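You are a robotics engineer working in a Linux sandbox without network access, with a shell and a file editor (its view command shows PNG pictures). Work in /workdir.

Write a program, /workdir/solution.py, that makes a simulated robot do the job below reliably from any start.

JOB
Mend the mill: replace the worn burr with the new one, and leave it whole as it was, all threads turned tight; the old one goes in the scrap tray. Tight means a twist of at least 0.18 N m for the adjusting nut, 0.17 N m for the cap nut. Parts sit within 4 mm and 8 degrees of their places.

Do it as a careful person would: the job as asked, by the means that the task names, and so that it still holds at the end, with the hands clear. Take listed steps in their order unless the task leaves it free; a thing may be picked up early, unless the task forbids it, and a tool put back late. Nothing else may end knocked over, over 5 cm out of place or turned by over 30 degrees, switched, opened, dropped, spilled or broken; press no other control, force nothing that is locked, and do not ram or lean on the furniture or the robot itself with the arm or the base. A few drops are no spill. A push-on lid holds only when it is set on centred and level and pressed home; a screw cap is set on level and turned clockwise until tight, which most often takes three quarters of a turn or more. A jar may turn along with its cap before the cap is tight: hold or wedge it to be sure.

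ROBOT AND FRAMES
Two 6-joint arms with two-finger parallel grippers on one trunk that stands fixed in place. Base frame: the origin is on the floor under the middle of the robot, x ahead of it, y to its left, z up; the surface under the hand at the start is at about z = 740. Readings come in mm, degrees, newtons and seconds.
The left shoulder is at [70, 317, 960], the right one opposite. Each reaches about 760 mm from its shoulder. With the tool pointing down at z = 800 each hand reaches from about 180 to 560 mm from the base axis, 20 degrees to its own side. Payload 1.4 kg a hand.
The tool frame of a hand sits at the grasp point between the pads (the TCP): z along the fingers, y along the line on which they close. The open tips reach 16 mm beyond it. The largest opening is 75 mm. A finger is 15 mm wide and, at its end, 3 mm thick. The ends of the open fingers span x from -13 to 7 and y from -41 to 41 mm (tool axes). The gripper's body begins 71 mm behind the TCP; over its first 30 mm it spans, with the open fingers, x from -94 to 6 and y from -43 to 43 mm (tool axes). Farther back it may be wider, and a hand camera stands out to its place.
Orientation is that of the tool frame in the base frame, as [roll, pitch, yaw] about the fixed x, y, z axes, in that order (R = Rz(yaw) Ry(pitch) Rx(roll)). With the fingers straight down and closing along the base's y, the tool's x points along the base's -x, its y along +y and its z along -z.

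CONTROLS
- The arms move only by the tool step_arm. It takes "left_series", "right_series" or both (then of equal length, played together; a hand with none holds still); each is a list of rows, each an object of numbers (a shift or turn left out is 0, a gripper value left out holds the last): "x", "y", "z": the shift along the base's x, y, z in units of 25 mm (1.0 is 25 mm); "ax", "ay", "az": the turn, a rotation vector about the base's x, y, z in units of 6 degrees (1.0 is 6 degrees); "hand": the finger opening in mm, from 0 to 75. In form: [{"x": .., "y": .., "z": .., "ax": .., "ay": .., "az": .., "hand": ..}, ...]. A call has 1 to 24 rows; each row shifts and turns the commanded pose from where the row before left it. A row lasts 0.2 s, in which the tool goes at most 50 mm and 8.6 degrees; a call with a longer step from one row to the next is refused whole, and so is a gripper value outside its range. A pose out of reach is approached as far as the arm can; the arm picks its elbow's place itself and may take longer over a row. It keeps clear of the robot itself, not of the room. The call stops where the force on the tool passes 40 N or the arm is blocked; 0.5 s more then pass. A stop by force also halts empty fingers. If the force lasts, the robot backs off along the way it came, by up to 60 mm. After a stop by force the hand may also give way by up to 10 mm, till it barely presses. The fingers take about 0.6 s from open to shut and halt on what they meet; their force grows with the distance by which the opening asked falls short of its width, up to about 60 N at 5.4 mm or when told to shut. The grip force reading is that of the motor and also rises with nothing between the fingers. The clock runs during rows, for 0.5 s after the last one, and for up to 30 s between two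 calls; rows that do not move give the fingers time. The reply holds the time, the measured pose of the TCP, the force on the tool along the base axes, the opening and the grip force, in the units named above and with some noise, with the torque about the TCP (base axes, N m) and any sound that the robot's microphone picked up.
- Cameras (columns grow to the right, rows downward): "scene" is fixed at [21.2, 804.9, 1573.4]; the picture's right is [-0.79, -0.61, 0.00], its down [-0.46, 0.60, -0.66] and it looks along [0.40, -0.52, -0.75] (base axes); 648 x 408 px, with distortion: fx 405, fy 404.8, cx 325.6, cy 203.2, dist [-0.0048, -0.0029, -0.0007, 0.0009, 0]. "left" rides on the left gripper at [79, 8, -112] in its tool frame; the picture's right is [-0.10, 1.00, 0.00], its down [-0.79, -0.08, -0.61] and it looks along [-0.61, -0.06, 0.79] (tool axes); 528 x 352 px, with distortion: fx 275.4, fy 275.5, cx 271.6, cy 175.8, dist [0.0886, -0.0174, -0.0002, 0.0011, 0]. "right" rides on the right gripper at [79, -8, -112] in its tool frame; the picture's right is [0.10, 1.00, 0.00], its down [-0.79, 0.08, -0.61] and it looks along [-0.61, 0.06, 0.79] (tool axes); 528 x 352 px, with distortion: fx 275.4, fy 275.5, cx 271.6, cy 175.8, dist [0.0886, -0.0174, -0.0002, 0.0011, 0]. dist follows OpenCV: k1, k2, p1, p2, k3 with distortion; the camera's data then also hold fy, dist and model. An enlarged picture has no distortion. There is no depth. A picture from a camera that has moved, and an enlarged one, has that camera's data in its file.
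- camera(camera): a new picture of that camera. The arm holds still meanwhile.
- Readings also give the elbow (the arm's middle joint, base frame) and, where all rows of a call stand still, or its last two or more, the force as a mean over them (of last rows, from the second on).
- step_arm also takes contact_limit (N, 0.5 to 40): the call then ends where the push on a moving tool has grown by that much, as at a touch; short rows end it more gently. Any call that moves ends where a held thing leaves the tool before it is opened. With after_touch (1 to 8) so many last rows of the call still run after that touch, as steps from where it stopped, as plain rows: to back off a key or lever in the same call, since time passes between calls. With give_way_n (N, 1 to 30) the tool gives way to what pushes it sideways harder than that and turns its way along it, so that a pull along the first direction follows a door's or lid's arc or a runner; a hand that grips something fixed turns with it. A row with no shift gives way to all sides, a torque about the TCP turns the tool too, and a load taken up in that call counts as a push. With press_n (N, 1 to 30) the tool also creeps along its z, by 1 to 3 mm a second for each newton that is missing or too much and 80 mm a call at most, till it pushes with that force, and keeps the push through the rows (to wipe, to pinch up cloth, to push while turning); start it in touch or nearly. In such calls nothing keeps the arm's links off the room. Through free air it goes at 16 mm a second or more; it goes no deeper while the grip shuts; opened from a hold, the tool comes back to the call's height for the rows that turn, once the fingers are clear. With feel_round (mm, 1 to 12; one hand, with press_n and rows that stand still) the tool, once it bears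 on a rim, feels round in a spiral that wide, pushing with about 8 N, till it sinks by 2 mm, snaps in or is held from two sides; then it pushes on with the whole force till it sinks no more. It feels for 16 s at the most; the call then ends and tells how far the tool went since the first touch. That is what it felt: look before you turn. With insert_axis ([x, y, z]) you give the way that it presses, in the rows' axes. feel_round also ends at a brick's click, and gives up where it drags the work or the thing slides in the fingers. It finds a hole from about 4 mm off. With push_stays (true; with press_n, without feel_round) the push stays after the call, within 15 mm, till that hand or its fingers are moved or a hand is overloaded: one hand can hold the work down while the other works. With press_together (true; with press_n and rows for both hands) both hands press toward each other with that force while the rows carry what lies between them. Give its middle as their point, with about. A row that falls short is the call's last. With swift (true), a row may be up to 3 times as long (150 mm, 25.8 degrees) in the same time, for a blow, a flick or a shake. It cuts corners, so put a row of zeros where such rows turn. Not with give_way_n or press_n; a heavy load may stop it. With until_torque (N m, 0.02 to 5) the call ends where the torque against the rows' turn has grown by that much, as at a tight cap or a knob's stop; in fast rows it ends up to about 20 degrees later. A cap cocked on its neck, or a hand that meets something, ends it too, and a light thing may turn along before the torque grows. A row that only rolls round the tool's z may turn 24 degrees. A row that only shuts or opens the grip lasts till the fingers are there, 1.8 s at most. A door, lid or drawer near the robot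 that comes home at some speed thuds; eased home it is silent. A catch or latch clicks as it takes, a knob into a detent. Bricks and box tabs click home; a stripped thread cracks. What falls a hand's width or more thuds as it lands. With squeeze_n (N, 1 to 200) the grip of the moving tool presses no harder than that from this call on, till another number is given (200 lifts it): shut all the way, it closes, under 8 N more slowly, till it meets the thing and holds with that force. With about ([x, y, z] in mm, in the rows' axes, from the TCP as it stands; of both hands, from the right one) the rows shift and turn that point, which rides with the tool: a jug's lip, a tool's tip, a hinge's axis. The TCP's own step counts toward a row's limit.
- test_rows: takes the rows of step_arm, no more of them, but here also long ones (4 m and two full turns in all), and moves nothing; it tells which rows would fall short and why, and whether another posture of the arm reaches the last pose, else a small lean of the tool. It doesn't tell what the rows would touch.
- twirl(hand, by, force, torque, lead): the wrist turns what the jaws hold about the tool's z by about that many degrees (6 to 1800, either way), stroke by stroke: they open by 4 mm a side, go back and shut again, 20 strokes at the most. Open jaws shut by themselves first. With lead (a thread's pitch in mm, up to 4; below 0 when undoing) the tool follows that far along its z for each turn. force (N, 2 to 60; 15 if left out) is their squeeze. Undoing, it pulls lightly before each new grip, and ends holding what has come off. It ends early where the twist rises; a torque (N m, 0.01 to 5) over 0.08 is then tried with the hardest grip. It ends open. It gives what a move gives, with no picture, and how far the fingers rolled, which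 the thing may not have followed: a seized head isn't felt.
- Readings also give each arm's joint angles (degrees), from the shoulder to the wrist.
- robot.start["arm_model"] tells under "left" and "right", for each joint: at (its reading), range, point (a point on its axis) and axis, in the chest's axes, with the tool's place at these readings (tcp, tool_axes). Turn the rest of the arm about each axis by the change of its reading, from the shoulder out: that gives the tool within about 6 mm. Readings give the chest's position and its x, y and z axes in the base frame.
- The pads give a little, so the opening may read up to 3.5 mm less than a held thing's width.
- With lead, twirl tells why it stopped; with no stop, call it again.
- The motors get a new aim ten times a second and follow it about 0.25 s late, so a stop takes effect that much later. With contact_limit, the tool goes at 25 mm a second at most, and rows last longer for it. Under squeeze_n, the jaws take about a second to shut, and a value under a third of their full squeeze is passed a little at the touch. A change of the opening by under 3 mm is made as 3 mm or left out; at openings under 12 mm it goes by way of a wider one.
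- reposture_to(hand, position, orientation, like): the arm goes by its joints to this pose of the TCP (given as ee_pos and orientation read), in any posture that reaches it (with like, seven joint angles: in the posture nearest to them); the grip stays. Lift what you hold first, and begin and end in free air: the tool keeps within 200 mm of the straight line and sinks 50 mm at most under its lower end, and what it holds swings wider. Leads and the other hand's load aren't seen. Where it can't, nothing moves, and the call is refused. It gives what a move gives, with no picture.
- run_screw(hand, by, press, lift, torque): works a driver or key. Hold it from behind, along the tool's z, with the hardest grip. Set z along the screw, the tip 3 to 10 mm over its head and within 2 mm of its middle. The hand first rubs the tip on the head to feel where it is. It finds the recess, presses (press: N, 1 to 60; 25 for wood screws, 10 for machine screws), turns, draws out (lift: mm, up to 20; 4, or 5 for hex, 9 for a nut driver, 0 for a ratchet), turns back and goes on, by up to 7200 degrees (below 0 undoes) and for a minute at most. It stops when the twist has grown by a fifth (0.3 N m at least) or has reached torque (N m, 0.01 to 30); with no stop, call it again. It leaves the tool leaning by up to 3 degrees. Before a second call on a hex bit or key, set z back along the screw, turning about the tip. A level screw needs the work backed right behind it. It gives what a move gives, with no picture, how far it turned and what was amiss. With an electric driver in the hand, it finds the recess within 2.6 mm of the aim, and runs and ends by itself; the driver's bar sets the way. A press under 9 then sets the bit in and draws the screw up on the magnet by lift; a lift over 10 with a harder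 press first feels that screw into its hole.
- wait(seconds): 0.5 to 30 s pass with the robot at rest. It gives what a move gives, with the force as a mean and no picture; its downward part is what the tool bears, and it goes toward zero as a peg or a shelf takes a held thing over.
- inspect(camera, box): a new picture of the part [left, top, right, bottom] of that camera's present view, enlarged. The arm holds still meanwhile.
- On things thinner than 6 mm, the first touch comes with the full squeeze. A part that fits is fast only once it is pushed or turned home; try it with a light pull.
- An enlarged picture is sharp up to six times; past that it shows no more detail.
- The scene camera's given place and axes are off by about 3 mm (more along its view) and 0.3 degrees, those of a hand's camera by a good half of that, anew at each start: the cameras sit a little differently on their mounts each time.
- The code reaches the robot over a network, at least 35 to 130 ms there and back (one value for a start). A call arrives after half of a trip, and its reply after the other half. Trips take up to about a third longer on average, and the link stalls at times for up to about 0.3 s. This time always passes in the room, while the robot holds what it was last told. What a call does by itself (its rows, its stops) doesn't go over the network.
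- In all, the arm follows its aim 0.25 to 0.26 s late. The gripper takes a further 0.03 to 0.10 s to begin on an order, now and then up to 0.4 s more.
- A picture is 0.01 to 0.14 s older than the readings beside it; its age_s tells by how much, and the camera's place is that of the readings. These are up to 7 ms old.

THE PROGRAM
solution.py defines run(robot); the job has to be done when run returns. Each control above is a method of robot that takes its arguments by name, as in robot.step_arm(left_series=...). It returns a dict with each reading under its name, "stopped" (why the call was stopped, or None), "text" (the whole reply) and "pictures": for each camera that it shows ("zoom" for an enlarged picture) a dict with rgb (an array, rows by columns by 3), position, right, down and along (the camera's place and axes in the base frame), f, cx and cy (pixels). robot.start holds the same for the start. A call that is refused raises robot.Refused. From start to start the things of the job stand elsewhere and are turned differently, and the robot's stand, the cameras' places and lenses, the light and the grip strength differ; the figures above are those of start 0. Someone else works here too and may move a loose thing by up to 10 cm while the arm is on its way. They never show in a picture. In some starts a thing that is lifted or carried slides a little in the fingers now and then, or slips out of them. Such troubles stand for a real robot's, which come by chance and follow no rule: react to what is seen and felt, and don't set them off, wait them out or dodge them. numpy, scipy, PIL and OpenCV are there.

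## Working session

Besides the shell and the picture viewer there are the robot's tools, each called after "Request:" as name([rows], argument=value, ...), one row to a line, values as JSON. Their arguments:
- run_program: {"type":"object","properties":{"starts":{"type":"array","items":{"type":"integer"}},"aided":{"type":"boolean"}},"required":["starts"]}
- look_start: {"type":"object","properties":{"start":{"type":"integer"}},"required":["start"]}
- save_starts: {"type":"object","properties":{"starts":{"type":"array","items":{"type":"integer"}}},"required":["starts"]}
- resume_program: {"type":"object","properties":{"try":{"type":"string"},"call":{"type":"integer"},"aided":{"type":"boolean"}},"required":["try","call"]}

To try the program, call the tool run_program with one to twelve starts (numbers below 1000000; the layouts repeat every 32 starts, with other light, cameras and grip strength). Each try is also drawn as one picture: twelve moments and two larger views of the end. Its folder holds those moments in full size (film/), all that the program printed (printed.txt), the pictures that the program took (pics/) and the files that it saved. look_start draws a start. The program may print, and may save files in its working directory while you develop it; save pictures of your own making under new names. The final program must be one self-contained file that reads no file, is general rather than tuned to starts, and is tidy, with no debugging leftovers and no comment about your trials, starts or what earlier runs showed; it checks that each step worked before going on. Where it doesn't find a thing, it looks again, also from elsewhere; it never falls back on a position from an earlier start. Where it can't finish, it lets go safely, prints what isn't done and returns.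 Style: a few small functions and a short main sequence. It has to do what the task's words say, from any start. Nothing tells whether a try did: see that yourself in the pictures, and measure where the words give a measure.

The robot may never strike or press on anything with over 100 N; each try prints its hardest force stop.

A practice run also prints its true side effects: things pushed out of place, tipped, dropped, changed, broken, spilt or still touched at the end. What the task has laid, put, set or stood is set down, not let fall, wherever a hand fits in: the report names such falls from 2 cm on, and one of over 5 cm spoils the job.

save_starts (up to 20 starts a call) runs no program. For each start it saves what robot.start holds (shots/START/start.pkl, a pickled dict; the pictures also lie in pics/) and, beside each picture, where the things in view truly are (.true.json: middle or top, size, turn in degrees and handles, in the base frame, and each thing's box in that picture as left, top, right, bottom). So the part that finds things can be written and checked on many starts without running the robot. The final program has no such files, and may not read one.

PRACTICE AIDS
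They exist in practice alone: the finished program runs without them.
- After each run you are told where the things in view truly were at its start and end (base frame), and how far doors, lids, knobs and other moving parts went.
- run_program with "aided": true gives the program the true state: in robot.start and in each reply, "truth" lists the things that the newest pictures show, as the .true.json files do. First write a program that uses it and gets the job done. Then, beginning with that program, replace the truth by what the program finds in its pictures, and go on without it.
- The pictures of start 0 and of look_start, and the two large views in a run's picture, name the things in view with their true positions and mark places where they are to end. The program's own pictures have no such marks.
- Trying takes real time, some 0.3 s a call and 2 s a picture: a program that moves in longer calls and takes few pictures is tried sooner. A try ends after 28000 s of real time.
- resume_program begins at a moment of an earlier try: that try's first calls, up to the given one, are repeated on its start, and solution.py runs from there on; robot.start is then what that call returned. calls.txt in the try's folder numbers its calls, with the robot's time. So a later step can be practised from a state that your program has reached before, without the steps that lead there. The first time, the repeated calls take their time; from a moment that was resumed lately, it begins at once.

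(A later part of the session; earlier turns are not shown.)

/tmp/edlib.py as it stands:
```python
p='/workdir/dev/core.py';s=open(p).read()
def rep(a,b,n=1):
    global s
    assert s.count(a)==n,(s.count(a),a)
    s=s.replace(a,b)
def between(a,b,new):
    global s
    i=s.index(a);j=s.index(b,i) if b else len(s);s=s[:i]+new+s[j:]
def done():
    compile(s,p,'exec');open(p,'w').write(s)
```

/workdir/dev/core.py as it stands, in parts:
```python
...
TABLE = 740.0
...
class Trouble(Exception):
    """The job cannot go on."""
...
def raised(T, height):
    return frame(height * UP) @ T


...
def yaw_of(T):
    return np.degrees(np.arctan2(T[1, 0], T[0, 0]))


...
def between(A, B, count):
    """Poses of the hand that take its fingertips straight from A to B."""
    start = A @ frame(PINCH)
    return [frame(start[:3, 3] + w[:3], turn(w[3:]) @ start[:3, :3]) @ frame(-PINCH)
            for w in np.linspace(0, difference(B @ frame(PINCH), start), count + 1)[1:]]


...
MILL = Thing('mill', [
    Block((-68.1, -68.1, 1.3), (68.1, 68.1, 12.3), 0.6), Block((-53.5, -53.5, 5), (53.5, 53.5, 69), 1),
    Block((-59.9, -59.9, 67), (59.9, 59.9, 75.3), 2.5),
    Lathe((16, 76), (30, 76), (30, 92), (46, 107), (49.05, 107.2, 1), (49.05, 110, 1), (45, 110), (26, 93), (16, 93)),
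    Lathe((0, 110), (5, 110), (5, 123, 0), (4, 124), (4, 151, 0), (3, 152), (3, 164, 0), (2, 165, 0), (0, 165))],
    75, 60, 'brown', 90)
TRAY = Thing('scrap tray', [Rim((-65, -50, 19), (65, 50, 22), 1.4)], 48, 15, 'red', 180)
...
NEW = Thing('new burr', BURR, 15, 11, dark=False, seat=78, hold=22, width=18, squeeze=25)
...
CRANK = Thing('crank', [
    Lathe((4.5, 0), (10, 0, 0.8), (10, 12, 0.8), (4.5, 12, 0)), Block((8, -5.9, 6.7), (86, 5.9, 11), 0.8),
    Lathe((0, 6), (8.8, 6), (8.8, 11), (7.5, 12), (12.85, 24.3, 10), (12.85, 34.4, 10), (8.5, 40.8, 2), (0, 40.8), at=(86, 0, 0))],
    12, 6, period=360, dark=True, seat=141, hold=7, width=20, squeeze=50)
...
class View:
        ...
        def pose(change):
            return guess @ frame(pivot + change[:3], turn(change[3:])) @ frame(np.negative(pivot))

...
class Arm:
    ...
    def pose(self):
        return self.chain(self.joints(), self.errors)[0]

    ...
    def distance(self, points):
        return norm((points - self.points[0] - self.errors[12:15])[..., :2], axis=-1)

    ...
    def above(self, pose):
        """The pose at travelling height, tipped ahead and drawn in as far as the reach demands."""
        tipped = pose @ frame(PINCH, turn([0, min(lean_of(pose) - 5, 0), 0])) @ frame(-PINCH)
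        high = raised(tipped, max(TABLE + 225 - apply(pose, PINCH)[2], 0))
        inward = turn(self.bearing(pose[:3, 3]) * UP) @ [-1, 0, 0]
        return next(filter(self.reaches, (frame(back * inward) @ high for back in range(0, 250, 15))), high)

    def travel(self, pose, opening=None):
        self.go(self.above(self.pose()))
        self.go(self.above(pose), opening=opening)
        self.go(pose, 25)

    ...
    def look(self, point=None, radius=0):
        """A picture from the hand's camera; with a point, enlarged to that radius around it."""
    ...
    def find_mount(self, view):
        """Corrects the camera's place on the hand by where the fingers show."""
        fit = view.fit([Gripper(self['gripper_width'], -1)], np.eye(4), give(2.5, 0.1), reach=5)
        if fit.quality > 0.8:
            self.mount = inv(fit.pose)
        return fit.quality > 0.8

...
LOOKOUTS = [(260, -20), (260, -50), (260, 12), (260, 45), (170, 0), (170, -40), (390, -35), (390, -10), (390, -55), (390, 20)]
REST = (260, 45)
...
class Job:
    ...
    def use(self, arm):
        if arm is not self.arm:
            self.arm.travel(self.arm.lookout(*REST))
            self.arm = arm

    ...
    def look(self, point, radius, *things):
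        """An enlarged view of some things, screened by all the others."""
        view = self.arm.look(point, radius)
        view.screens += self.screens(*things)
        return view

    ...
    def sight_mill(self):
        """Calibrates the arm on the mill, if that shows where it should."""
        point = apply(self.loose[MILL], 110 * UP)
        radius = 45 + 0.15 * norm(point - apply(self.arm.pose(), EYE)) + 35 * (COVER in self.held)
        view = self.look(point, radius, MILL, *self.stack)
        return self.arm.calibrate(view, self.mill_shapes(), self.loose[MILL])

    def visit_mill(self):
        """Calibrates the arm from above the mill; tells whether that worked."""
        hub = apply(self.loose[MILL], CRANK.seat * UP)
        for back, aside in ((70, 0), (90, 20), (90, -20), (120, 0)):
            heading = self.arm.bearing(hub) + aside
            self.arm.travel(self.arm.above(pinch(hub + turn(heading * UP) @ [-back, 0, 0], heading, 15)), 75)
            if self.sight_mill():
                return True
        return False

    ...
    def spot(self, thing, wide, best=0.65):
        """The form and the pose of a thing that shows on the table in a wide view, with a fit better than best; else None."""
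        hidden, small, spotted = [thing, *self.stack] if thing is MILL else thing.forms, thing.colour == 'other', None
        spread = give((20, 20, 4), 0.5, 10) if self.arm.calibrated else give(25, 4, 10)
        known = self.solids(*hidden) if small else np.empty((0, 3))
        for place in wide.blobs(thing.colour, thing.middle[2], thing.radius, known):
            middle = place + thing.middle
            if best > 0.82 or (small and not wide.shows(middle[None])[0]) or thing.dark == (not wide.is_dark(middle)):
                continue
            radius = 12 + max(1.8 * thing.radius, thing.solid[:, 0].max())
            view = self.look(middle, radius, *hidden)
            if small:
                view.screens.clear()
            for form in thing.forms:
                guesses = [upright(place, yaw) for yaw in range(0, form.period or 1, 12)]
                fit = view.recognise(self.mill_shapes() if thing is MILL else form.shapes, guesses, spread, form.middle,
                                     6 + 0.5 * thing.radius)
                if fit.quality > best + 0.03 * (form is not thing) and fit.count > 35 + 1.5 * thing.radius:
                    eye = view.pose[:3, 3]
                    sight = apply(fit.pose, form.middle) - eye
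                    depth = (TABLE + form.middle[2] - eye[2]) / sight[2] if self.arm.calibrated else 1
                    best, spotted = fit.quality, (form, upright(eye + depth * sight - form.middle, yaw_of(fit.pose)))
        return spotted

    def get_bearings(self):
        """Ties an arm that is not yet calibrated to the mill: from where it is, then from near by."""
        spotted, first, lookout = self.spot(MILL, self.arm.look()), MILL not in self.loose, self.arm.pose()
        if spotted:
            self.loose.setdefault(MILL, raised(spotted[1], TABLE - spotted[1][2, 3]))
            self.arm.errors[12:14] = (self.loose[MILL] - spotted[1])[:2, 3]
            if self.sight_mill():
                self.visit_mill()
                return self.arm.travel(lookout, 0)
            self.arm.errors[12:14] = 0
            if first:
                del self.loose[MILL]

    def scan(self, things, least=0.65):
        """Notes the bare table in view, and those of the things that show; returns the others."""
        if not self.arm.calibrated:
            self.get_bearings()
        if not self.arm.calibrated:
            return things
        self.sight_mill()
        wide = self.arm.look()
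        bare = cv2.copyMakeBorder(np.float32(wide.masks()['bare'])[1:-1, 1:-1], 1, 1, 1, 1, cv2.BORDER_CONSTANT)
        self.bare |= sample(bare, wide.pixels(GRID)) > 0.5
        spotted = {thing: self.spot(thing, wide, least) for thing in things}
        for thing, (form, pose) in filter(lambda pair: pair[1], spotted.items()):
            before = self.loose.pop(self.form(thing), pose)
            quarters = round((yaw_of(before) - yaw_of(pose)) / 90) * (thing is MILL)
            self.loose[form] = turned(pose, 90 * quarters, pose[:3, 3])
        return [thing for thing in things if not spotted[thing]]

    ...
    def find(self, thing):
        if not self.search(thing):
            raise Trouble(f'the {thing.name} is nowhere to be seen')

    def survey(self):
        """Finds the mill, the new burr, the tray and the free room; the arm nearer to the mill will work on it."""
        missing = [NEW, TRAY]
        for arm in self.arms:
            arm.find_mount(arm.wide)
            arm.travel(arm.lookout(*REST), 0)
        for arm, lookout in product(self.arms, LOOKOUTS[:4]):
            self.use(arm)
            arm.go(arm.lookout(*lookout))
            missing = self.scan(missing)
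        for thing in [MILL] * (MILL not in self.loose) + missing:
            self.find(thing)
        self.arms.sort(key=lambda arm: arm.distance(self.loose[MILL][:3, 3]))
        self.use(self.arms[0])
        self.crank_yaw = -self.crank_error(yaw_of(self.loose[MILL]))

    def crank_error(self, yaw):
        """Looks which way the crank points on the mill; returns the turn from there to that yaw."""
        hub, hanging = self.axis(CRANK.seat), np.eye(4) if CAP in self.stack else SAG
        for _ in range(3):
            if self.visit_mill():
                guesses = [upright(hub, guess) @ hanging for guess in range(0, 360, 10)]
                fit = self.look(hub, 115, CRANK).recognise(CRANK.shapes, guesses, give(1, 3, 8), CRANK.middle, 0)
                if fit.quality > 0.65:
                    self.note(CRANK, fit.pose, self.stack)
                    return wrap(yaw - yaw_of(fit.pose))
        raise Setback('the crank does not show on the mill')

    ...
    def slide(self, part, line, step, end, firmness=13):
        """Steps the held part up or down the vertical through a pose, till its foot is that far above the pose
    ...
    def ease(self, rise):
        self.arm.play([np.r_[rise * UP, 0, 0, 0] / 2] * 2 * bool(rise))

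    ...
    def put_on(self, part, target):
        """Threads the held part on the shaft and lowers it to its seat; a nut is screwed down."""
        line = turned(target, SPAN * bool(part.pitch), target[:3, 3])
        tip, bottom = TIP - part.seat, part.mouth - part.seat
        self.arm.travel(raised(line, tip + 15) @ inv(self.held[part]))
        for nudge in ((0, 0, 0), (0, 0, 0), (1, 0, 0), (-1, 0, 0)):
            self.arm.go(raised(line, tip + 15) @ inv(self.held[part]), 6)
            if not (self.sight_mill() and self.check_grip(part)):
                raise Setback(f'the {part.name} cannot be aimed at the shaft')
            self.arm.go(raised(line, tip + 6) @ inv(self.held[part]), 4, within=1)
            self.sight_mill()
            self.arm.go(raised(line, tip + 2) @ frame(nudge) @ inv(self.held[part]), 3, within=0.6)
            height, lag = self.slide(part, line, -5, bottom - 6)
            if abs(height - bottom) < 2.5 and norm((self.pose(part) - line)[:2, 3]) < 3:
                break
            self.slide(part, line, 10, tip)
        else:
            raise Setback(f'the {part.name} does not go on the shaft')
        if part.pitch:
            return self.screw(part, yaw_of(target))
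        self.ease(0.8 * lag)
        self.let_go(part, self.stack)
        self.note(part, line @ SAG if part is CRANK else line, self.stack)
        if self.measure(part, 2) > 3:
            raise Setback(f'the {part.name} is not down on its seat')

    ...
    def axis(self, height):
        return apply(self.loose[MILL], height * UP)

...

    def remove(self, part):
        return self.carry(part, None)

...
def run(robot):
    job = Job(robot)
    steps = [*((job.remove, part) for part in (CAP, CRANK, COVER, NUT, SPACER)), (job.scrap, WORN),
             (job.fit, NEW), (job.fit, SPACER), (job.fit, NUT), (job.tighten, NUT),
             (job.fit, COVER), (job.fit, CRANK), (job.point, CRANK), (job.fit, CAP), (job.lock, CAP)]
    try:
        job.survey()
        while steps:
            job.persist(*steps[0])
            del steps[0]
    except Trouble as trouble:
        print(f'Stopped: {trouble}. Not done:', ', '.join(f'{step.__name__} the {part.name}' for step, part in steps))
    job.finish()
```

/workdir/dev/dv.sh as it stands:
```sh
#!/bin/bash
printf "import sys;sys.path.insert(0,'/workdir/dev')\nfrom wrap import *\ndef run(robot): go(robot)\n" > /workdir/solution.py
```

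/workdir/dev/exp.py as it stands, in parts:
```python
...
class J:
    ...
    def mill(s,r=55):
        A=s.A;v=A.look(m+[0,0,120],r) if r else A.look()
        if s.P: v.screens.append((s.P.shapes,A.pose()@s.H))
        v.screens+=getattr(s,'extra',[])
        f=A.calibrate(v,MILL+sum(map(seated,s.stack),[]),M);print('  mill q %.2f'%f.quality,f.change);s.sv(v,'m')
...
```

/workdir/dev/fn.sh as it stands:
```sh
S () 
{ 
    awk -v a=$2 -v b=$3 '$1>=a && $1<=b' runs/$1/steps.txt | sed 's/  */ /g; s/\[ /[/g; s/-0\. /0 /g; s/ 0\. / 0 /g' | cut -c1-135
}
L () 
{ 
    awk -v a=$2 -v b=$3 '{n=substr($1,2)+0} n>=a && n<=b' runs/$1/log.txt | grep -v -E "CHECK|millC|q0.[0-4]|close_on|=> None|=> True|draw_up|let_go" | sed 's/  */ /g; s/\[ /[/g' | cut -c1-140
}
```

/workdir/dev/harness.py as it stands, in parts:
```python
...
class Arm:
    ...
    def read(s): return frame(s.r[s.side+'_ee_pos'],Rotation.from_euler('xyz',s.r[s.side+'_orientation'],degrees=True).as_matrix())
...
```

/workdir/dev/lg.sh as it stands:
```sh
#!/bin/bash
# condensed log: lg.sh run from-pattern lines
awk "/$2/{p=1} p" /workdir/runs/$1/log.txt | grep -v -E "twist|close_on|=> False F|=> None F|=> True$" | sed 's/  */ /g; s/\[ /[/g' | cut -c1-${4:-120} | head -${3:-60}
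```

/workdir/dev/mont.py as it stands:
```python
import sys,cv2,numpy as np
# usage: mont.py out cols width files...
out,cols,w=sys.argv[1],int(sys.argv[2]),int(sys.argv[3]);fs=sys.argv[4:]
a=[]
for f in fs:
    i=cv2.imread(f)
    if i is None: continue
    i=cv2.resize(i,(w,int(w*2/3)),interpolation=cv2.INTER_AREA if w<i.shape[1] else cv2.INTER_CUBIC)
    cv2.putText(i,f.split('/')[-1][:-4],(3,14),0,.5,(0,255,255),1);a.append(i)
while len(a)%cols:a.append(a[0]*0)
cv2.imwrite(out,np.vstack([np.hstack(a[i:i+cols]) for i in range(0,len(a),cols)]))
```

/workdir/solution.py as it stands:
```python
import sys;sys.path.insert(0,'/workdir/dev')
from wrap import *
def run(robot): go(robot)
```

```bash
cd /workdir; cat > /tmp/e4.py <<'EOF'
exec(open('/tmp/edlib.py').read())
between("    def get_bearings(self):","    def scan(self",'''    def get_bearings(self):
        """Calibrates the arm on the mill: from a lookout that shows it, then from near by. The first arm places the mill."""
        arm, first = self.arm, MILL not in self.loose
        for lookout in LOOKOUTS:
            arm.travel(arm.lookout(*lookout), 0)
            spotted = self.spot(MILL, arm.look(), 0.65 if first else 0.56)
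            if spotted:
                self.loose.setdefault(MILL, raised(spotted[1], TABLE - spotted[1][2, 3]))
                arm.errors[12:14] = (self.loose[MILL] - spotted[1])[:2, 3]
                self.sight_mill()
                if self.visit_mill() or arm.calibrated:
                    return
                arm.errors[12:14] = 0
                if first:
                    del self.loose[MILL]

''')
rep("""        if not self.arm.calibrated:
            self.get_bearings()
        if not self.arm.calibrated:
            return things
        self.sight_mill()
        wide""","""        self.sight_mill()
        wide""")
rep("fit.count > 35 + 1.5 * thing.radius:","fit.count > min(35 + 1.5 * thing.radius, 115):")
rep("range(0, 250, 15)","range(0, 400, 15)")
between("    def survey(self):","    def crank_error",'''    def survey(self):
        """Finds the mill, the new burr, the tray and the free room; the arm nearer to the mill will work on it."""
        missing = [NEW, TRAY]
        for arm in self.arms:
            arm.find_mount(arm.wide)
            arm.travel(arm.lookout(*REST), 0)
        for arm in self.arms * 2:
            if not arm.calibrated:
                self.use(arm)
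                self.get_bearings()
                for lookout in LOOKOUTS[:4] * arm.calibrated:
                    arm.travel(arm.lookout(*lookout), 0)
                    missing = self.scan(missing)
        if MILL not in self.loose:
            raise Trouble('the mill is nowhere to be seen')
        self.arms = sorted((arm for arm in self.arms if arm.calibrated), key=lambda arm: arm.distance(self.axis(0)))
        for thing in missing:
            self.find(thing)
        self.use(self.arms[0])

''')
rep('''    def remove(self, part):
''','''    def examine(self, crank):
        """Notes which way the crank points."""
        self.crank_yaw = -self.crank_error(yaw_of(self.loose[MILL]))
        return crank in self.stack

    def remove(self, part):
''')
rep("    steps = [*((job.remove","    steps = [(job.examine, CRANK), *((job.remove")
rep("""            if abs(height - bottom) < 2.5 and norm((self.pose(part) - line)[:2, 3]) < 3:
                break
""","""            if lag and height < bottom + 2.5 and norm((self.pose(part) - line)[:2, 3]) < 3:
                break
            self.ease(lag)
""")
rep("height, lag = self.slide(part, line, -5, bottom - 6)","height, lag = self.slide(part, line, -5, bottom - 7)")
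done()
EOF
python3 /tmp/e4.py; dev/dv.sh; grep -n "def axis" -A3 dev/core.py; . dev/fn.sh; grep -h -B3 -A12 "recover" runs/035_start87/log.txt | sed 's/  */ /g' | cut -c1-130 | head -50
```

```text
1100:    def axis(self, height):
1101-        return apply(self.loose[MILL], height * UP)
1102-
1103-    def twist(self, nut, by, press=0, **options):
#336 t481 set_down cover [408. 452. 740.]y23t0
 STOP stopped in row 6 (left hand): the held thing left the tool; the commanded pose is now the measured one
 SOUND ['heard: thud']
#338 t485 CHECKPOINT 338 recover cover
#338 t485 recover cover
#338 t485 empty_hand cover
#341 t488 search cover
#345 t493 see millC q0.87 [-1.6 4.1 -1.1 0.8 0.5 0.2] n 215
#347 t493 see cover q0.95 [ 0. 0.1 -0. -0.3 -0. -0.1] n 155
#347 t493 => True
#351 t497 see millC q0.84 [-0.2 -1.5 1.2 0.1 0.5 -0.6] n 390
#351 t497 carry cover None
#351 t497 plan cover None
#351 t497 => (left, [-3.6 0. 37.5]y180t15, [438.9 353. 740. ]y-74t0, [424. 436. 740.]y20t0, None)
#351 t497 take cover [438.9 353. 740. ]y-74t0 [-3.6 0. 37.5]y180t15
#355 t505 see cover q0.90 [ 0. 0. -0.2 -0.2 -0.5 0. ] n 366
#361 t511 see cover q0.89 [-1.3 0.3 0.1 -0. -0.4 -0. ] n 362
```

Request:
run_program(starts=[88,89,90,92,93,94,95,73,84,69,71,114], aided=true)

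```text
start 88: the program ran to its end; ended at 1851 s after 1393 calls; force stops 0; side effects: none; picture: runs/036_start88/film.png
truly, at the start (base frame, mm): coffee mill middle [388.0, 48.0, 822.0], turned -76.0 degrees; grounds drawer middle [372.0, 44.0, 772.0], turned -76.0 degrees; burr middle [549.0, 52.0, 753.0], turned -146.0 degrees; copper hopper cover middle [388.0, 48.0, 865.0], turned -76.0 degrees; crank handle middle [399.0, 5.0, 901.0], turned -76.0 degrees; cap nut middle [388.0, 48.0, 903.0], turned -76.0 degrees; scrap top [460.0, -141.0, 744.0], turned 94.0 degrees; scrap tray middle [460.0, -141.0, 751.0], turned 94.0 degrees
truly, at the end (base frame, mm): coffee mill middle [387.0, 48.0, 822.0], turned -76.0 degrees; grounds drawer middle [372.0, 44.0, 772.0], turned -76.0 degrees; copper hopper cover middle [388.0, 48.0, 865.0], turned -51.0 degrees; crank handle middle [398.0, 5.0, 901.0], turned -77.0 degrees; cap nut middle [387.0, 48.0, 903.0], turned 11.0 degrees; worn burr middle [455.0, -143.0, 757.0], turned -122.0 degrees; scrap top [461.0, -141.0, 744.0], turned 94.0 degrees

start 89: the program ran to its end; ended at 1906 s after 1398 calls; force stops 0; side effects: none; picture: runs/036_start89/film.png
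truly, at the start (base frame, mm): coffee mill middle [477.0, 211.0, 822.0], turned -62.0 degrees; grounds drawer middle [463.0, 204.0, 772.0], turned -62.0 degrees; burr middle [521.0, -64.0, 753.0], turned 53.0 degrees; copper hopper cover middle [477.0, 211.0, 865.0], turned -62.0 degrees; crank handle middle [498.0, 172.0, 901.0], turned -62.0 degrees; cap nut middle [477.0, 211.0, 903.0], turned -62.0 degrees; scrap top [490.0, -210.0, 744.0], turned -90.0 degrees; scrap tray middle [490.0, -210.0, 751.0], turned -90.0 degrees; leaflet middle [780.0, 110.0, 873.0], turned -88.0 degrees
truly, at the end (base frame, mm): coffee mill middle [477.0, 211.0, 822.0], turned -62.0 degrees; grounds drawer middle [463.0, 204.0, 772.0], turned -62.0 degrees; copper hopper cover middle [477.0, 212.0, 865.0], turned -60.0 degrees; crank handle middle [498.0, 172.0, 901.0], turned -62.0 degrees; cap nut middle [477.0, 211.0, 903.0], turned -63.0 degrees
Another go: the new burr is not where it should be.

start 90: the program ran to its end; ended at 1803 s after 1269 calls; force stops 0; side effects: none; picture: runs/036_start90/film.png
truly, at the start (base frame, mm): coffee mill middle [442.0, 185.0, 822.0], turned -140.0 degrees; grounds drawer middle [431.0, 198.0, 772.0], turned -140.0 degrees; burr middle [307.0, 191.0, 753.0], turned 143.0 degrees; copper hopper cover middle [442.0, 185.0, 865.0], turned -140.0 degrees; crank handle middle [407.0, 157.0, 901.0], turned -140.0 degrees; cap nut middle [442.0, 185.0, 903.0], turned -140.0 degrees; scrap top [440.0, -60.0, 744.0], turned -90.0 degrees; scrap tray middle [440.0, -60.0, 751.0], turned -90.0 degrees; leaflet middle [696.0, 326.0, 873.0], turned -102.0 degrees
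truly, at the end (base frame, mm): coffee mill middle [442.0, 186.0, 822.0], turned -141.0 degrees; grounds drawer middle [431.0, 198.0, 772.0], turned -141.0 degrees; copper hopper cover middle [442.0, 186.0, 865.0], turned -141.0 degrees; crank handle middle [407.0, 159.0, 901.0], turned -142.0 degrees; cap nut middle [442.0, 186.0, 903.0], turned 63.0 degrees; worn burr middle [441.0, -58.0, 757.0], turned -168.0 degrees; scrap top [440.0, -60.0, 744.0], turned -90.0 degrees

start 92: the program ran to its end; ended at 1814 s after 1279 calls; force stops 0; side effects: none; picture: runs/036_start92/film.png
truly, at the start (base frame, mm): coffee mill middle [405.0, 221.0, 822.0], turned -147.0 degrees; grounds drawer middle [397.0, 235.0, 772.0], turned -147.0 degrees; burr middle [455.0, 91.0, 753.0], turned -59.0 degrees; copper hopper cover middle [405.0, 221.0, 865.0], turned -147.0 degrees; crank handle middle [368.0, 197.0, 901.0], turned -147.0 degrees; cap nut middle [405.0, 221.0, 903.0], turned -147.0 degrees; scrap top [330.0, -41.0, 744.0], turned -145.0 degrees; scrap tray middle [330.0, -41.0, 751.0], turned -145.0 degrees; leaflet middle [760.0, 204.0, 873.0], turned -97.0 degrees
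truly, at the end (base frame, mm): coffee mill middle [406.0, 221.0, 822.0], turned -147.0 degrees; grounds drawer middle [397.0, 235.0, 772.0], turned -147.0 degrees; copper hopper cover middle [406.0, 221.0, 865.0], turned -147.0 degrees; crank handle middle [369.0, 197.0, 901.0], turned -148.0 degrees; cap nut middle [406.0, 221.0, 903.0], turned 4.0 degrees; worn burr middle [332.0, -37.0, 757.0], turned 173.0 degrees; scrap top [330.0, -41.0, 744.0], turned -145.0 degrees
Another go: the cap nut is not where it should be.

start 93: the program ran to its end; ended at 2679 s after 2035 calls; force stops 0; side effects: none; picture: runs/036_start93/film.png
truly, at the start (base frame, mm): coffee mill middle [511.0, 136.0, 822.0], turned -40.0 degrees; grounds drawer middle [501.0, 124.0, 772.0], turned -40.0 degrees; burr middle [327.0, 125.0, 753.0], turned 156.0 degrees; copper hopper cover middle [511.0, 136.0, 865.0], turned -40.0 degrees; crank handle middle [546.0, 108.0, 901.0], turned -40.0 degrees; cap nut middle [511.0, 136.0, 903.0], turned -40.0 degrees; scrap top [490.0, -160.0, 744.0], turned -90.0 degrees; scrap tray middle [490.0, -160.0, 751.0], turned -90.0 degrees; leaflet middle [785.0, 108.0, 873.0], turned -88.0 degrees
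truly, at the end (base frame, mm): coffee mill middle [512.0, 136.0, 822.0], turned -40.0 degrees; grounds drawer middle [501.0, 124.0, 772.0], turned -40.0 degrees; copper hopper cover middle [512.0, 137.0, 865.0], turned -64.0 degrees; crank handle middle [394.0, 63.0, 760.0], turned -37.0 degrees; cap nut middle [415.0, 250.0, 750.0], turned -110.0 degrees; worn burr middle [490.0, -167.0, 757.0], turned -138.0 degrees; scrap top [490.0, -160.0, 744.0], turned -90.0 degrees
Another go: the crank cannot be aimed at the shaft.
Another go: the crank cannot be aimed at the shaft.
Another go: the crank cannot be aimed at the shaft.
Another go: the crank cannot be aimed at the shaft.
Another go: the crank cannot be aimed at the shaft.
Another go: the crank cannot be aimed at the shaft.
Another go: the crank cannot be aimed at the shaft.
Another go: the crank cannot be aimed at the shaft.
Another go: the crank cannot be aimed at the shaft.
Another go: the crank cannot be aimed at the shaft.
Another go: the crank cannot be aimed at the shaft.
Another go: the crank cannot be aimed at the shaft.
Another go: the crank cannot be aimed at the shaft.
Another go: the crank cannot be aimed at the shaft.
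Another go: the crank cannot be aimed at the shaft.
Another go: the crank cannot be aimed at the shaft.
Stopped: the crank resists all goes. Not done: fit the crank, point the crank, fit the cap nut, lock the cap nut

start 94: the program ran to its end; ended at 1871 s after 1371 calls; force stops 0; side effects: none; picture: runs/036_start94/film.png
truly, at the start (base frame, mm): coffee mill middle [462.0, 80.0, 822.0], turned -53.0 degrees; burr middle [393.0, -59.0, 753.0], turned 60.0 degrees; copper hopper cover middle [462.0, 80.0, 865.0], turned -53.0 degrees; crank handle middle [488.0, 45.0, 901.0], turned -53.0 degrees; cap nut middle [462.0, 80.0, 903.0], turned -53.0 degrees; scrap top [490.0, -160.0, 744.0], turned -90.0 degrees; scrap tray middle [490.0, -160.0, 751.0], turned -90.0 degrees; leaflet middle [761.0, 136.0, 873.0], turned -82.0 degrees
truly, at the end (base frame, mm): coffee mill middle [462.0, 81.0, 822.0], turned -53.0 degrees; grounds drawer middle [449.0, 71.0, 772.0], turned -53.0 degrees; copper hopper cover middle [462.0, 80.0, 865.0], turned -53.0 degrees; crank handle middle [488.0, 45.0, 901.0], turned -54.0 degrees; cap nut middle [462.0, 81.0, 903.0], turned -14.0 degrees; worn burr middle [484.0, -149.0, 757.0], turned -71.0 degrees; scrap top [490.0, -160.0, 744.0], turned -90.0 degrees
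Another go: the left arm cannot reach [459.  83. 938.].

start 95: the program ran to its end; ended at 1796 s after 1281 calls; force stops 0; side effects: none; picture: runs/036_start95/film.png
truly, at the start (base frame, mm): coffee mill middle [445.0, 261.0, 822.0], turned -131.0 degrees; grounds drawer middle [433.0, 271.0, 772.0], turned -131.0 degrees; burr middle [312.0, 143.0, 753.0], turned -61.0 degrees; copper hopper cover middle [445.0, 261.0, 865.0], turned -131.0 degrees; crank handle middle [416.0, 227.0, 901.0], turned -131.0 degrees; cap nut middle [445.0, 261.0, 903.0], turned -131.0 degrees; scrap top [440.0, -110.0, 744.0], turned -90.0 degrees; scrap tray middle [440.0, -110.0, 751.0], turned -90.0 degrees; leaflet middle [687.0, 210.0, 873.0], turned -83.0 degrees
truly, at the end (base frame, mm): coffee mill middle [446.0, 261.0, 822.0], turned -131.0 degrees; grounds drawer middle [434.0, 271.0, 772.0], turned -131.0 degrees; copper hopper cover middle [446.0, 261.0, 865.0], turned -132.0 degrees; crank handle middle [416.0, 228.0, 901.0], turned -132.0 degrees; cap nut middle [446.0, 261.0, 903.0], turned -131.0 degrees; worn burr middle [438.0, -111.0, 757.0], turned -174.0 degrees; scrap top [440.0, -110.0, 744.0], turned -90.0 degrees

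start 73: the program ran to its end; ended at 1831 s after 1336 calls; force stops 0; side effects: none; picture: runs/036_start73/film.png
truly, at the start (base frame, mm): coffee mill middle [340.0, -66.0, 822.0], turned -114.0 degrees; grounds drawer middle [325.0, -59.0, 772.0], turned -114.0 degrees; burr middle [454.0, -131.0, 753.0], turned 11.0 degrees; copper hopper cover middle [340.0, -66.0, 865.0], turned -114.0 degrees; crank handle middle [321.0, -106.0, 901.0], turned -114.0 degrees; cap nut middle [340.0, -66.0, 903.0], turned -114.0 degrees; scrap top [233.0, -389.0, 744.0], turned -135.0 degrees; scrap tray middle [233.0, -389.0, 751.0], turned -135.0 degrees; leaflet middle [667.0, -253.0, 873.0], turned -127.0 degrees
truly, at the end (base frame, mm): coffee mill middle [339.0, -65.0, 822.0], turned -115.0 degrees; grounds drawer middle [325.0, -59.0, 772.0], turned -115.0 degrees; copper hopper cover middle [340.0, -65.0, 865.0], turned -115.0 degrees; crank handle middle [320.0, -105.0, 901.0], turned -115.0 degrees; cap nut middle [339.0, -65.0, 903.0], turned -17.0 degrees; worn burr middle [237.0, -382.0, 757.0], turned 167.0 degrees; scrap top [233.0, -389.0, 744.0], turned -135.0 degrees; scrap tray middle [233.0, -389.0, 751.0], turned -135.0 degrees
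Another go: the crank is not where it should be.

start 84: the program ran to its end; ended at 2145 s after 1410 calls; force stops 0; side effects: none; picture: runs/036_start84/film.png
truly, at the start (base frame, mm): coffee mill middle [394.0, -79.0, 822.0], turned -136.0 degrees; grounds drawer middle [383.0, -67.0, 772.0], turned -136.0 degrees; burr middle [467.0, -195.0, 753.0], turned -112.0 degrees; copper hopper cover middle [394.0, -79.0, 865.0], turned -136.0 degrees; crank handle middle [362.0, -110.0, 901.0], turned -136.0 degrees; cap nut middle [394.0, -79.0, 903.0], turned -136.0 degrees; scrap top [262.0, -303.0, 744.0], turned -63.0 degrees; scrap tray middle [262.0, -303.0, 751.0], turned -63.0 degrees; leaflet middle [644.0, -315.0, 873.0], turned -126.0 degrees
truly, at the end (base frame, mm): coffee mill middle [394.0, -79.0, 822.0], turned -136.0 degrees; grounds drawer middle [383.0, -67.0, 772.0], turned -136.0 degrees; copper hopper cover middle [394.0, -78.0, 865.0], turned -135.0 degrees; crank handle middle [360.0, -111.0, 896.0], turned -136.0 degrees; worn burr middle [261.0, -305.0, 757.0], turned -169.0 degrees; scrap tray middle [262.0, -303.0, 751.0], turned -62.0 degrees
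Another go: stopped in row 7 (right hand): the held thing left the tool; the commanded pose is now the measured one.
Another go: no arm can move the cap nut.
Another go: no arm can move the cap nut.
Another go: no arm can move the cap nut.
Another go: no arm can move the cap nut.
Another go: no arm can move the cap nut.
Another go: no arm can move the cap nut.
Another go: no arm can move the cap nut.
Another go: no arm can move the cap nut.
Another go: no arm can move the cap nut.
Another go: no arm can move the cap nut.
Another go: no arm can move the cap nut.
Another go: no arm can move the cap nut.
Another go: no arm can move the cap nut.
Another go: no arm can move the cap nut.
Another go: no arm can move the cap nut.
Stopped: the cap nut resists all goes. Not done: fit the cap nut, lock the cap nut

start 69: the program ran to its end; ended at 1800 s after 1328 calls; force stops 0; side effects: none; picture: runs/036_start69/film.png
truly, at the start (base frame, mm): coffee mill middle [515.0, 297.0, 822.0], turned -160.0 degrees; grounds drawer middle [509.0, 312.0, 772.0], turned -160.0 degrees; burr middle [571.0, 128.0, 753.0], turned -144.0 degrees; copper hopper cover middle [515.0, 297.0, 865.0], turned -160.0 degrees; crank handle middle [473.0, 282.0, 901.0], turned -160.0 degrees; cap nut middle [515.0, 297.0, 903.0], turned -160.0 degrees; scrap top [452.0, -3.0, 744.0], turned -132.0 degrees; scrap tray middle [452.0, -3.0, 751.0], turned -132.0 degrees
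truly, at the end (base frame, mm): coffee mill middle [514.0, 297.0, 822.0], turned -160.0 degrees; grounds drawer middle [509.0, 312.0, 772.0], turned -160.0 degrees; copper hopper cover middle [515.0, 298.0, 865.0], turned -160.0 degrees; crank handle middle [473.0, 283.0, 901.0], turned -162.0 degrees; cap nut middle [514.0, 297.0, 903.0], turned -62.0 degrees; worn burr middle [454.0, 0.0, 757.0], turned 162.0 degrees; scrap top [453.0, -4.0, 744.0], turned -132.0 degrees

start 71: the program ran to its end; ended at 1909 s after 1352 calls; force stops 0; side effects: none; picture: runs/036_start71/film.png
truly, at the start (base frame, mm): coffee mill middle [369.0, 86.0, 822.0], turned -86.0 degrees; grounds drawer middle [353.0, 85.0, 772.0], turned -86.0 degrees; burr middle [519.0, 156.0, 753.0], turned 35.0 degrees; copper hopper cover middle [369.0, 86.0, 865.0], turned -86.0 degrees; crank handle middle [373.0, 41.0, 901.0], turned -86.0 degrees; cap nut middle [369.0, 86.0, 903.0], turned -86.0 degrees; scrap top [489.0, -146.0, 744.0], turned -90.0 degrees; scrap tray middle [489.0, -146.0, 751.0], turned -90.0 degrees; leaflet middle [723.0, 64.0, 873.0], turned -104.0 degrees
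truly, at the end (base frame, mm): coffee mill middle [370.0, 86.0, 822.0], turned -87.0 degrees; grounds drawer middle [354.0, 85.0, 772.0], turned -87.0 degrees; copper hopper cover middle [370.0, 87.0, 865.0], turned -83.0 degrees; crank handle middle [371.0, 41.0, 901.0], turned -87.0 degrees; cap nut middle [370.0, 86.0, 903.0], turned 114.0 degrees; worn burr middle [476.0, -129.0, 757.0], turned -134.0 degrees; scrap top [489.0, -146.0, 744.0], turned -91.0 degrees
Another go: the cover is not in the fingers.

start 114: the program ran to its end; ended at 1882 s after 1317 calls; force stops 0; side effects: none; picture: runs/036_start114/film.png
truly, at the start (base frame, mm): coffee mill middle [359.0, 217.0, 822.0], turned -105.0 degrees; grounds drawer middle [344.0, 221.0, 772.0], turned -105.0 degrees; burr middle [524.0, 118.0, 753.0], turned 64.0 degrees; copper hopper cover middle [359.0, 217.0, 865.0], turned -105.0 degrees; crank handle middle [348.0, 174.0, 901.0], turned -105.0 degrees; cap nut middle [359.0, 217.0, 903.0], turned -105.0 degrees; scrap top [494.0, 3.0, 744.0], turned 72.0 degrees; leaflet middle [687.0, 137.0, 873.0], turned -91.0 degrees; scrap tray middle [494.0, 3.0, 751.0], turned 72.0 degrees
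truly, at the end (base frame, mm): coffee mill middle [359.0, 217.0, 822.0], turned -105.0 degrees; grounds drawer middle [344.0, 221.0, 772.0], turned -105.0 degrees; grinding ring middle [359.0, 217.0, 824.0], turned -105.0 degrees; burr middle [359.0, 217.0, 831.0], turned 50.0 degrees; spacer sleeve middle [359.0, 217.0, 848.0], turned -107.0 degrees; copper hopper cover middle [359.0, 217.0, 865.0], turned -104.0 degrees; crank handle middle [346.0, 174.0, 901.0], turned -106.0 degrees; adjusting nut middle [359.0, 217.0, 858.0], turned 111.0 degrees; cap nut middle [359.0, 217.0, 903.0], turned -103.0 degrees; worn burr middle [493.0, 3.0, 757.0], turned -124.0 degrees; scrap top [494.0, 3.0, 744.0], turned 72.0 degrees
Another go: the adjusting nut cannot be aimed at the shaft.
```

```bash
cd /workdir; dev/lg.sh 036_start93 "CHECKPOINT.*fit crank" 45 140; echo ------; dev/lg.sh 036_start84 "STOP" 60 140
```

```text
#1128 t1499 CHECKPOINT 1136 fit crank
#1128 t1499 carry crank mill
#1128 t1499 plan crank mill
#1128 t1499 => (left, [-3.6 0. 18.5]y180t15, [326.3 53.4 741. ]y-43t1, [517. 130.4 881. ]y-41t0, mill)
#1128 t1499 take crank [326.3 53.4 741. ]y-43t1 [-3.6 0. 18.5]y180t15
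#1132 t1504 see crank q0.95 [-0. -0. 0. -0.1 0.2 -0. ] n 235
#1135 t1507 see crank q0.93 [-1.9 0.9 0.8 -0. -0.1 0.3] n 283
#1143 t1514 draw_up crank
#1145 t1516 see crank q0.93 [0. 0. -0. 0. -0. -0.] n 199
#1145 t1516 see crank q0.93 [-0. 0. 0. -0. 0. -0.] n 199
#1145 t1516 put_on crank [517. 130.4 881. ]y-41t0
#1150 t1521 see millC q0.59 [0.4 0.6 -0. 0. 0.2 0.1] n 411
#1150 t1521 CHECKPOINT 1158 recover crank
#1150 t1521 recover crank
#1150 t1521 empty_hand crank
#1156 t1531 slide crank [328. 52. 740.]y-45t0 -5 -30 10
#1166 t1540 => (-0.59, 13.05) F [-3.2 4.6 8.2] [-0.16 -0.1 -0.03] w 18.5
#1167 t1541 let_go crank {}
#1169 t1544 search crank
#1173 t1547 see millC q0.64 [0.1 -1.2 1. -0.3 0.5 -0.2] n 476
#1175 t1547 see crank q0.52 [-0.8 -0.1 -1.5 -0. -0. -0.1] n 112
#1175 t1547 see crank1 q0.35 [-0. -0.7 1. 0. -0. 0.1] n 129
#1175 t1547 see crank2 q0.35 [-6.8 0. 2.6 -0. 0. 13.9] n 141
#1176 t1547 see crank q0.94 [-12.8 0. 0.2 -0. -0. 3.8] n 114
#1176 t1547 see crank1 q0.26 [-0.1 -0.1 -0.1 0. 0. 0. ] n 145
#1176 t1547 see crank2 q0.34 [-7.3 -2.3 -2.4 -0.1 -0. -1.1] n 140
#1180 t1562 see millC q0.66 [0.3 0.4 0.1 -0.2 0.5 0.1] n 507
#1180 t1562 carry crank mill
#1180 t1562 plan crank mill
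#1180 t1562 => (left, [-3.6 0. 18.5]y180t15, [331.5 53.5 740. ]y-44t0, [517. 130.4 881. ]y-41t0, mill)
#1180 t1562 take crank [331.5 53.5 740. ]y-44t0 [-3.6 0. 18.5]y180t15
#1184 t1569 see crank q0.96 [1.6 -2. -0.8 -0.2 0.1 -0.4] n 222
#1187 t1571 see crank q0.92 [-1.5 -0.4 1.3 0. -0.3 0.5] n 276
#1195 t1578 draw_up crank
#1197 t1580 see crank q0.93 [0.3 0.1 -0.2 -0. -0.2 -0.6] n 203
#1197 t1580 see crank q0.93 [0.4 0.1 -0.2 -0. -0.2 -0.6] n 203
#1197 t1580 put_on crank [517. 130.4 881. ]y-41t0
#1202 t1586 see millC q0.59 [0.6 0.5 1.2 -0.1 0.2 0.2] n 433
#1202 t1586 CHECKPOINT 1210 recover crank
#1202 t1586 recover crank
#1202 t1586 empty_hand crank
#1208 t1596 slide crank [328. 52. 740.]y-44t0 -5 -30 10
#1218 t1605 => (-0.61, 12.93) F [-3.9 3.3 11.9] [-0.08 0.02 -0.01] w 18.5
#1219 t1606 let_go crank {}
#1221 t1609 search crank
------
 STOP stopped in row 7 (right hand): the held thing left the tool; the commanded pose is now the measured one
#1054 t1491 CHECKPOINT 1059 recover cap nut
#1054 t1491 recover cap nut
#1054 t1491 empty_hand cap nut
#1057 t1496 search cap nut
#1061 t1500 see millC q0.76 [-1.5 -1.1 -0.2 0.1 -0.5 -0.3] n 370
#1063 t1500 see cap q0.21 [2.2 0.8 -1.7 -0. 0. 0. ] n 160
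#1063 t1500 see cap1 q0.30 [-1.3 -9.6 0.1 -0. -0. -7.3] n 140
#1063 t1500 see cap2 q0.19 [-7.7 -14.2 -0.3 -0.1 -0. 0.1] n 161
#1064 t1500 see cap q0.09 [9.4 1.6 -0.3 -0.1 -0.1 -0. ] n 253
#1064 t1500 see cap1 q0.14 [-0.3 -0.4 -1.1 0. 0. -2.6] n 242
#1064 t1500 see cap2 q0.17 [8.8 8.4 -0.4 -0.1 -0.1 -0. ] n 195
#1065 t1500 see cap q0.12 [-7.3 -5.7 -0.3 -0.1 0. 0.1] n 173
#1065 t1500 see cap1 q0.39 [0.1 5.7 0.5 0. -0.3 0.2] n 199
#1065 t1500 see cap2 q0.15 [-0.7 0.7 0.4 -0.2 0.2 -0. ] n 137
#1066 t1500 see cap q0.21 [10.8 12.3 1.4 -0. 0. -0. ] n 94
#1066 t1500 see cap1 q0.32 [1.3 10.4 0.8 0. 0.2 -20.7] n 63
#1066 t1500 see cap2 q0.16 [4.2 1.8 0. -0. 0. -0. ] n 96
#1070 t1513 see millC q0.79 [-3.1 -1.4 -1.8 0.2 -0.3 -0.3] n 430
#1072 t1513 see cap q0.07 [-4.3 -5.4 0.1 0. 0. 0. ] n 240
#1072 t1513 see cap1 q0.39 [6.8 -9.5 -0.1 0. 0.5 -3.9] n 168
#1072 t1513 see cap2 q0.10 [-0.4 -0.2 0.1 -0. -0. -0. ] n 174
#1073 t1513 see cap q0.78 [0. 0. -0.1 -0.1 0.2 -0. ] n 204
#1073 t1513 see cap1 q0.36 [2.1 -3.3 -0. 0. -0.1 4.1] n 181
#1073 t1513 see cap2 q0.62 [3.8 1.5 -8.9 -0.2 0.4 -0. ] n 157
#1074 t1513 see cap q0.08 [-0.4 -0.2 0. 0.1 0.1 0. ] n 238
#1074 t1513 see cap1 q0.34 [5.3 0.3 -0.5 0. 0.4 -3.9] n 159
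#1074 t1513 see cap2 q0.09 [-3. -1.5 0.1 -0. -0. -0. ] n 172
#1075 t1513 see cap q0.12 [-1.6 -0.6 0.1 -0. 0. 0. ] n 239
#1075 t1513 see cap1 q0.19 [6. 14.8 -0.1 -0. 0. 1.5] n 197
#1075 t1513 see cap2 q0.21 [-0.3 0.2 1.1 0.1 -0. 0. ] n 174
#1076 t1513 see cap q0.09 [-0.1 -0.2 0.4 0. 0. -0. ] n 237
#1076 t1513 see cap1 q0.20 [12.4 6.3 0.7 0. -0.1 4.2] n 212
#1076 t1513 see cap2 q0.20 [1.3 2. 0.6 -0. -0. -0. ] n 171
#1077 t1513 see cap q0.13 [15.5 -7.5 0.5 0. -0. -0. ] n 229
#1077 t1513 see cap1 q0.34 [16. 5.9 -2.3 -0. 0.2 5.9] n 203
#1077 t1513 see cap2 q0.15 [0.2 -0. -0.3 0. 0. 0. ] n 167
#1078 t1513 see cap q0.16 [5.7 3.8 0.8 0.1 -0. -0. ] n 150
#1078 t1513 see cap1 q0.30 [-9.7 1.9 -0. 0. 0.3 -13.7] n 99
#1078 t1513 see cap2 q0.17 [-0.2 0.1 0.2 0.1 -0.1 0. ] n 144
#1082 t1534 see millC q0.83 [1.4 0.4 0.7 -0.2 -0.5 -0.1] n 412
#1082 t1534 carry cap nut mill
#1082 t1534 plan cap nut mill
#1082 t1534 CHECKPOINT 1087 recover cap nut
#1082 t1534 recover cap nut
#1082 t1534 empty_hand cap nut
#1085 t1549 search cap nut
#1089 t1552 see millC q0.80 [0.5 0.7 -0.2 -0.3 -0.4 -0.1] n 403
#1091 t1552 see cap q0.14 [-3.3 -2. -1.1 0.1 0.1 0. ] n 190
#1091 t1552 see cap1 q0.29 [5.3 -7.6 2. -0. -0.1 -5.6] n 181
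#1091 t1552 see cap2 q0.14 [1.3 -13.3 0.3 0.2 0.1 0. ] n 173
#1092 t1552 see cap q0.11 [0.1 -0. 0. 0. 0. 0. ] n 184
#1092 t1552 see cap1 q0.19 [2.3 -0.8 -0.3 -0. -0.2 -11.4] n 156
#1092 t1552 see cap2 q0.11 [-8.5 -7.3 -0.6 0. -0. -0. ] n 171
#1093 t1552 see cap q0.16 [2. -10.6 -1.3 -0.1 -0.1 -0.1] n 160
#1093 t1552 see cap1 q0.23 [4.3 -4.4 -0.4 0. 0.1 -26.2] n 131
#1093 t1552 see cap2 q0.21 [-7.8 -12.4 -0.6 -0.1 0. -0. ] n 155
#1094 t1552 see cap q0.06 [-16.3 -8.7 -1.1 0. 0. 0. ] n 181
#1094 t1552 see cap1 q0.14 [-16.8 -4.1 -0.8 0. 0. -11.7] n 148
#1094 t1552 see cap2 q0.04 [-1.2 0.6 -0.1 -0. -0. 0. ] n 153
```

```bash
cd /workdir/runs; python3 ../dev/mont.py /tmp/m.png 2 790 036_start93/v1150* 036_start93/v1180* 036_start84/v1073*_cap.jpg $(ls 036_start84/film/*| tail -1); . ../dev/fn.sh; cd ..; L 036_start84 1030 1057
```

```text
#1033 t1467 see crank q0.90 [0.8 0.2 0.5 1.4 -3.2 0.4] n 200
#1033 t1467 swing_crank -136.69 15
#1033 t1467 crank_error -136.69
#1038 t1471 see crank q0.94 [-0.4 -0.1 -0.5 1.9 -1.1 -6.4] n 109
#1038 t1471 => -0.22
#1038 t1471 carry cap nut mill
#1038 t1471 plan cap nut mill
#1038 t1471 => (right, [-3.6 0. 20.8]y180t15, [393.2 -236.6 738.1]y9t0, [391. -71.4 893. ]y32t0, mill)
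#1038 t1471 take cap nut [393.2 -236.6 738.1]y9t0 [-3.6 0. 20.8]y180t15
#1042 t1478 see cap q0.75 [-0. -0. 0. -0. 0.1 0. ] n 242
#1045 t1481 see cap q0.82 [-0. 0. 0. 0. 0. -0.] n 335
#1054 t1491 recover cap nut
#1054 t1491 empty_hand cap nut
#1057 t1496 search cap nut
```

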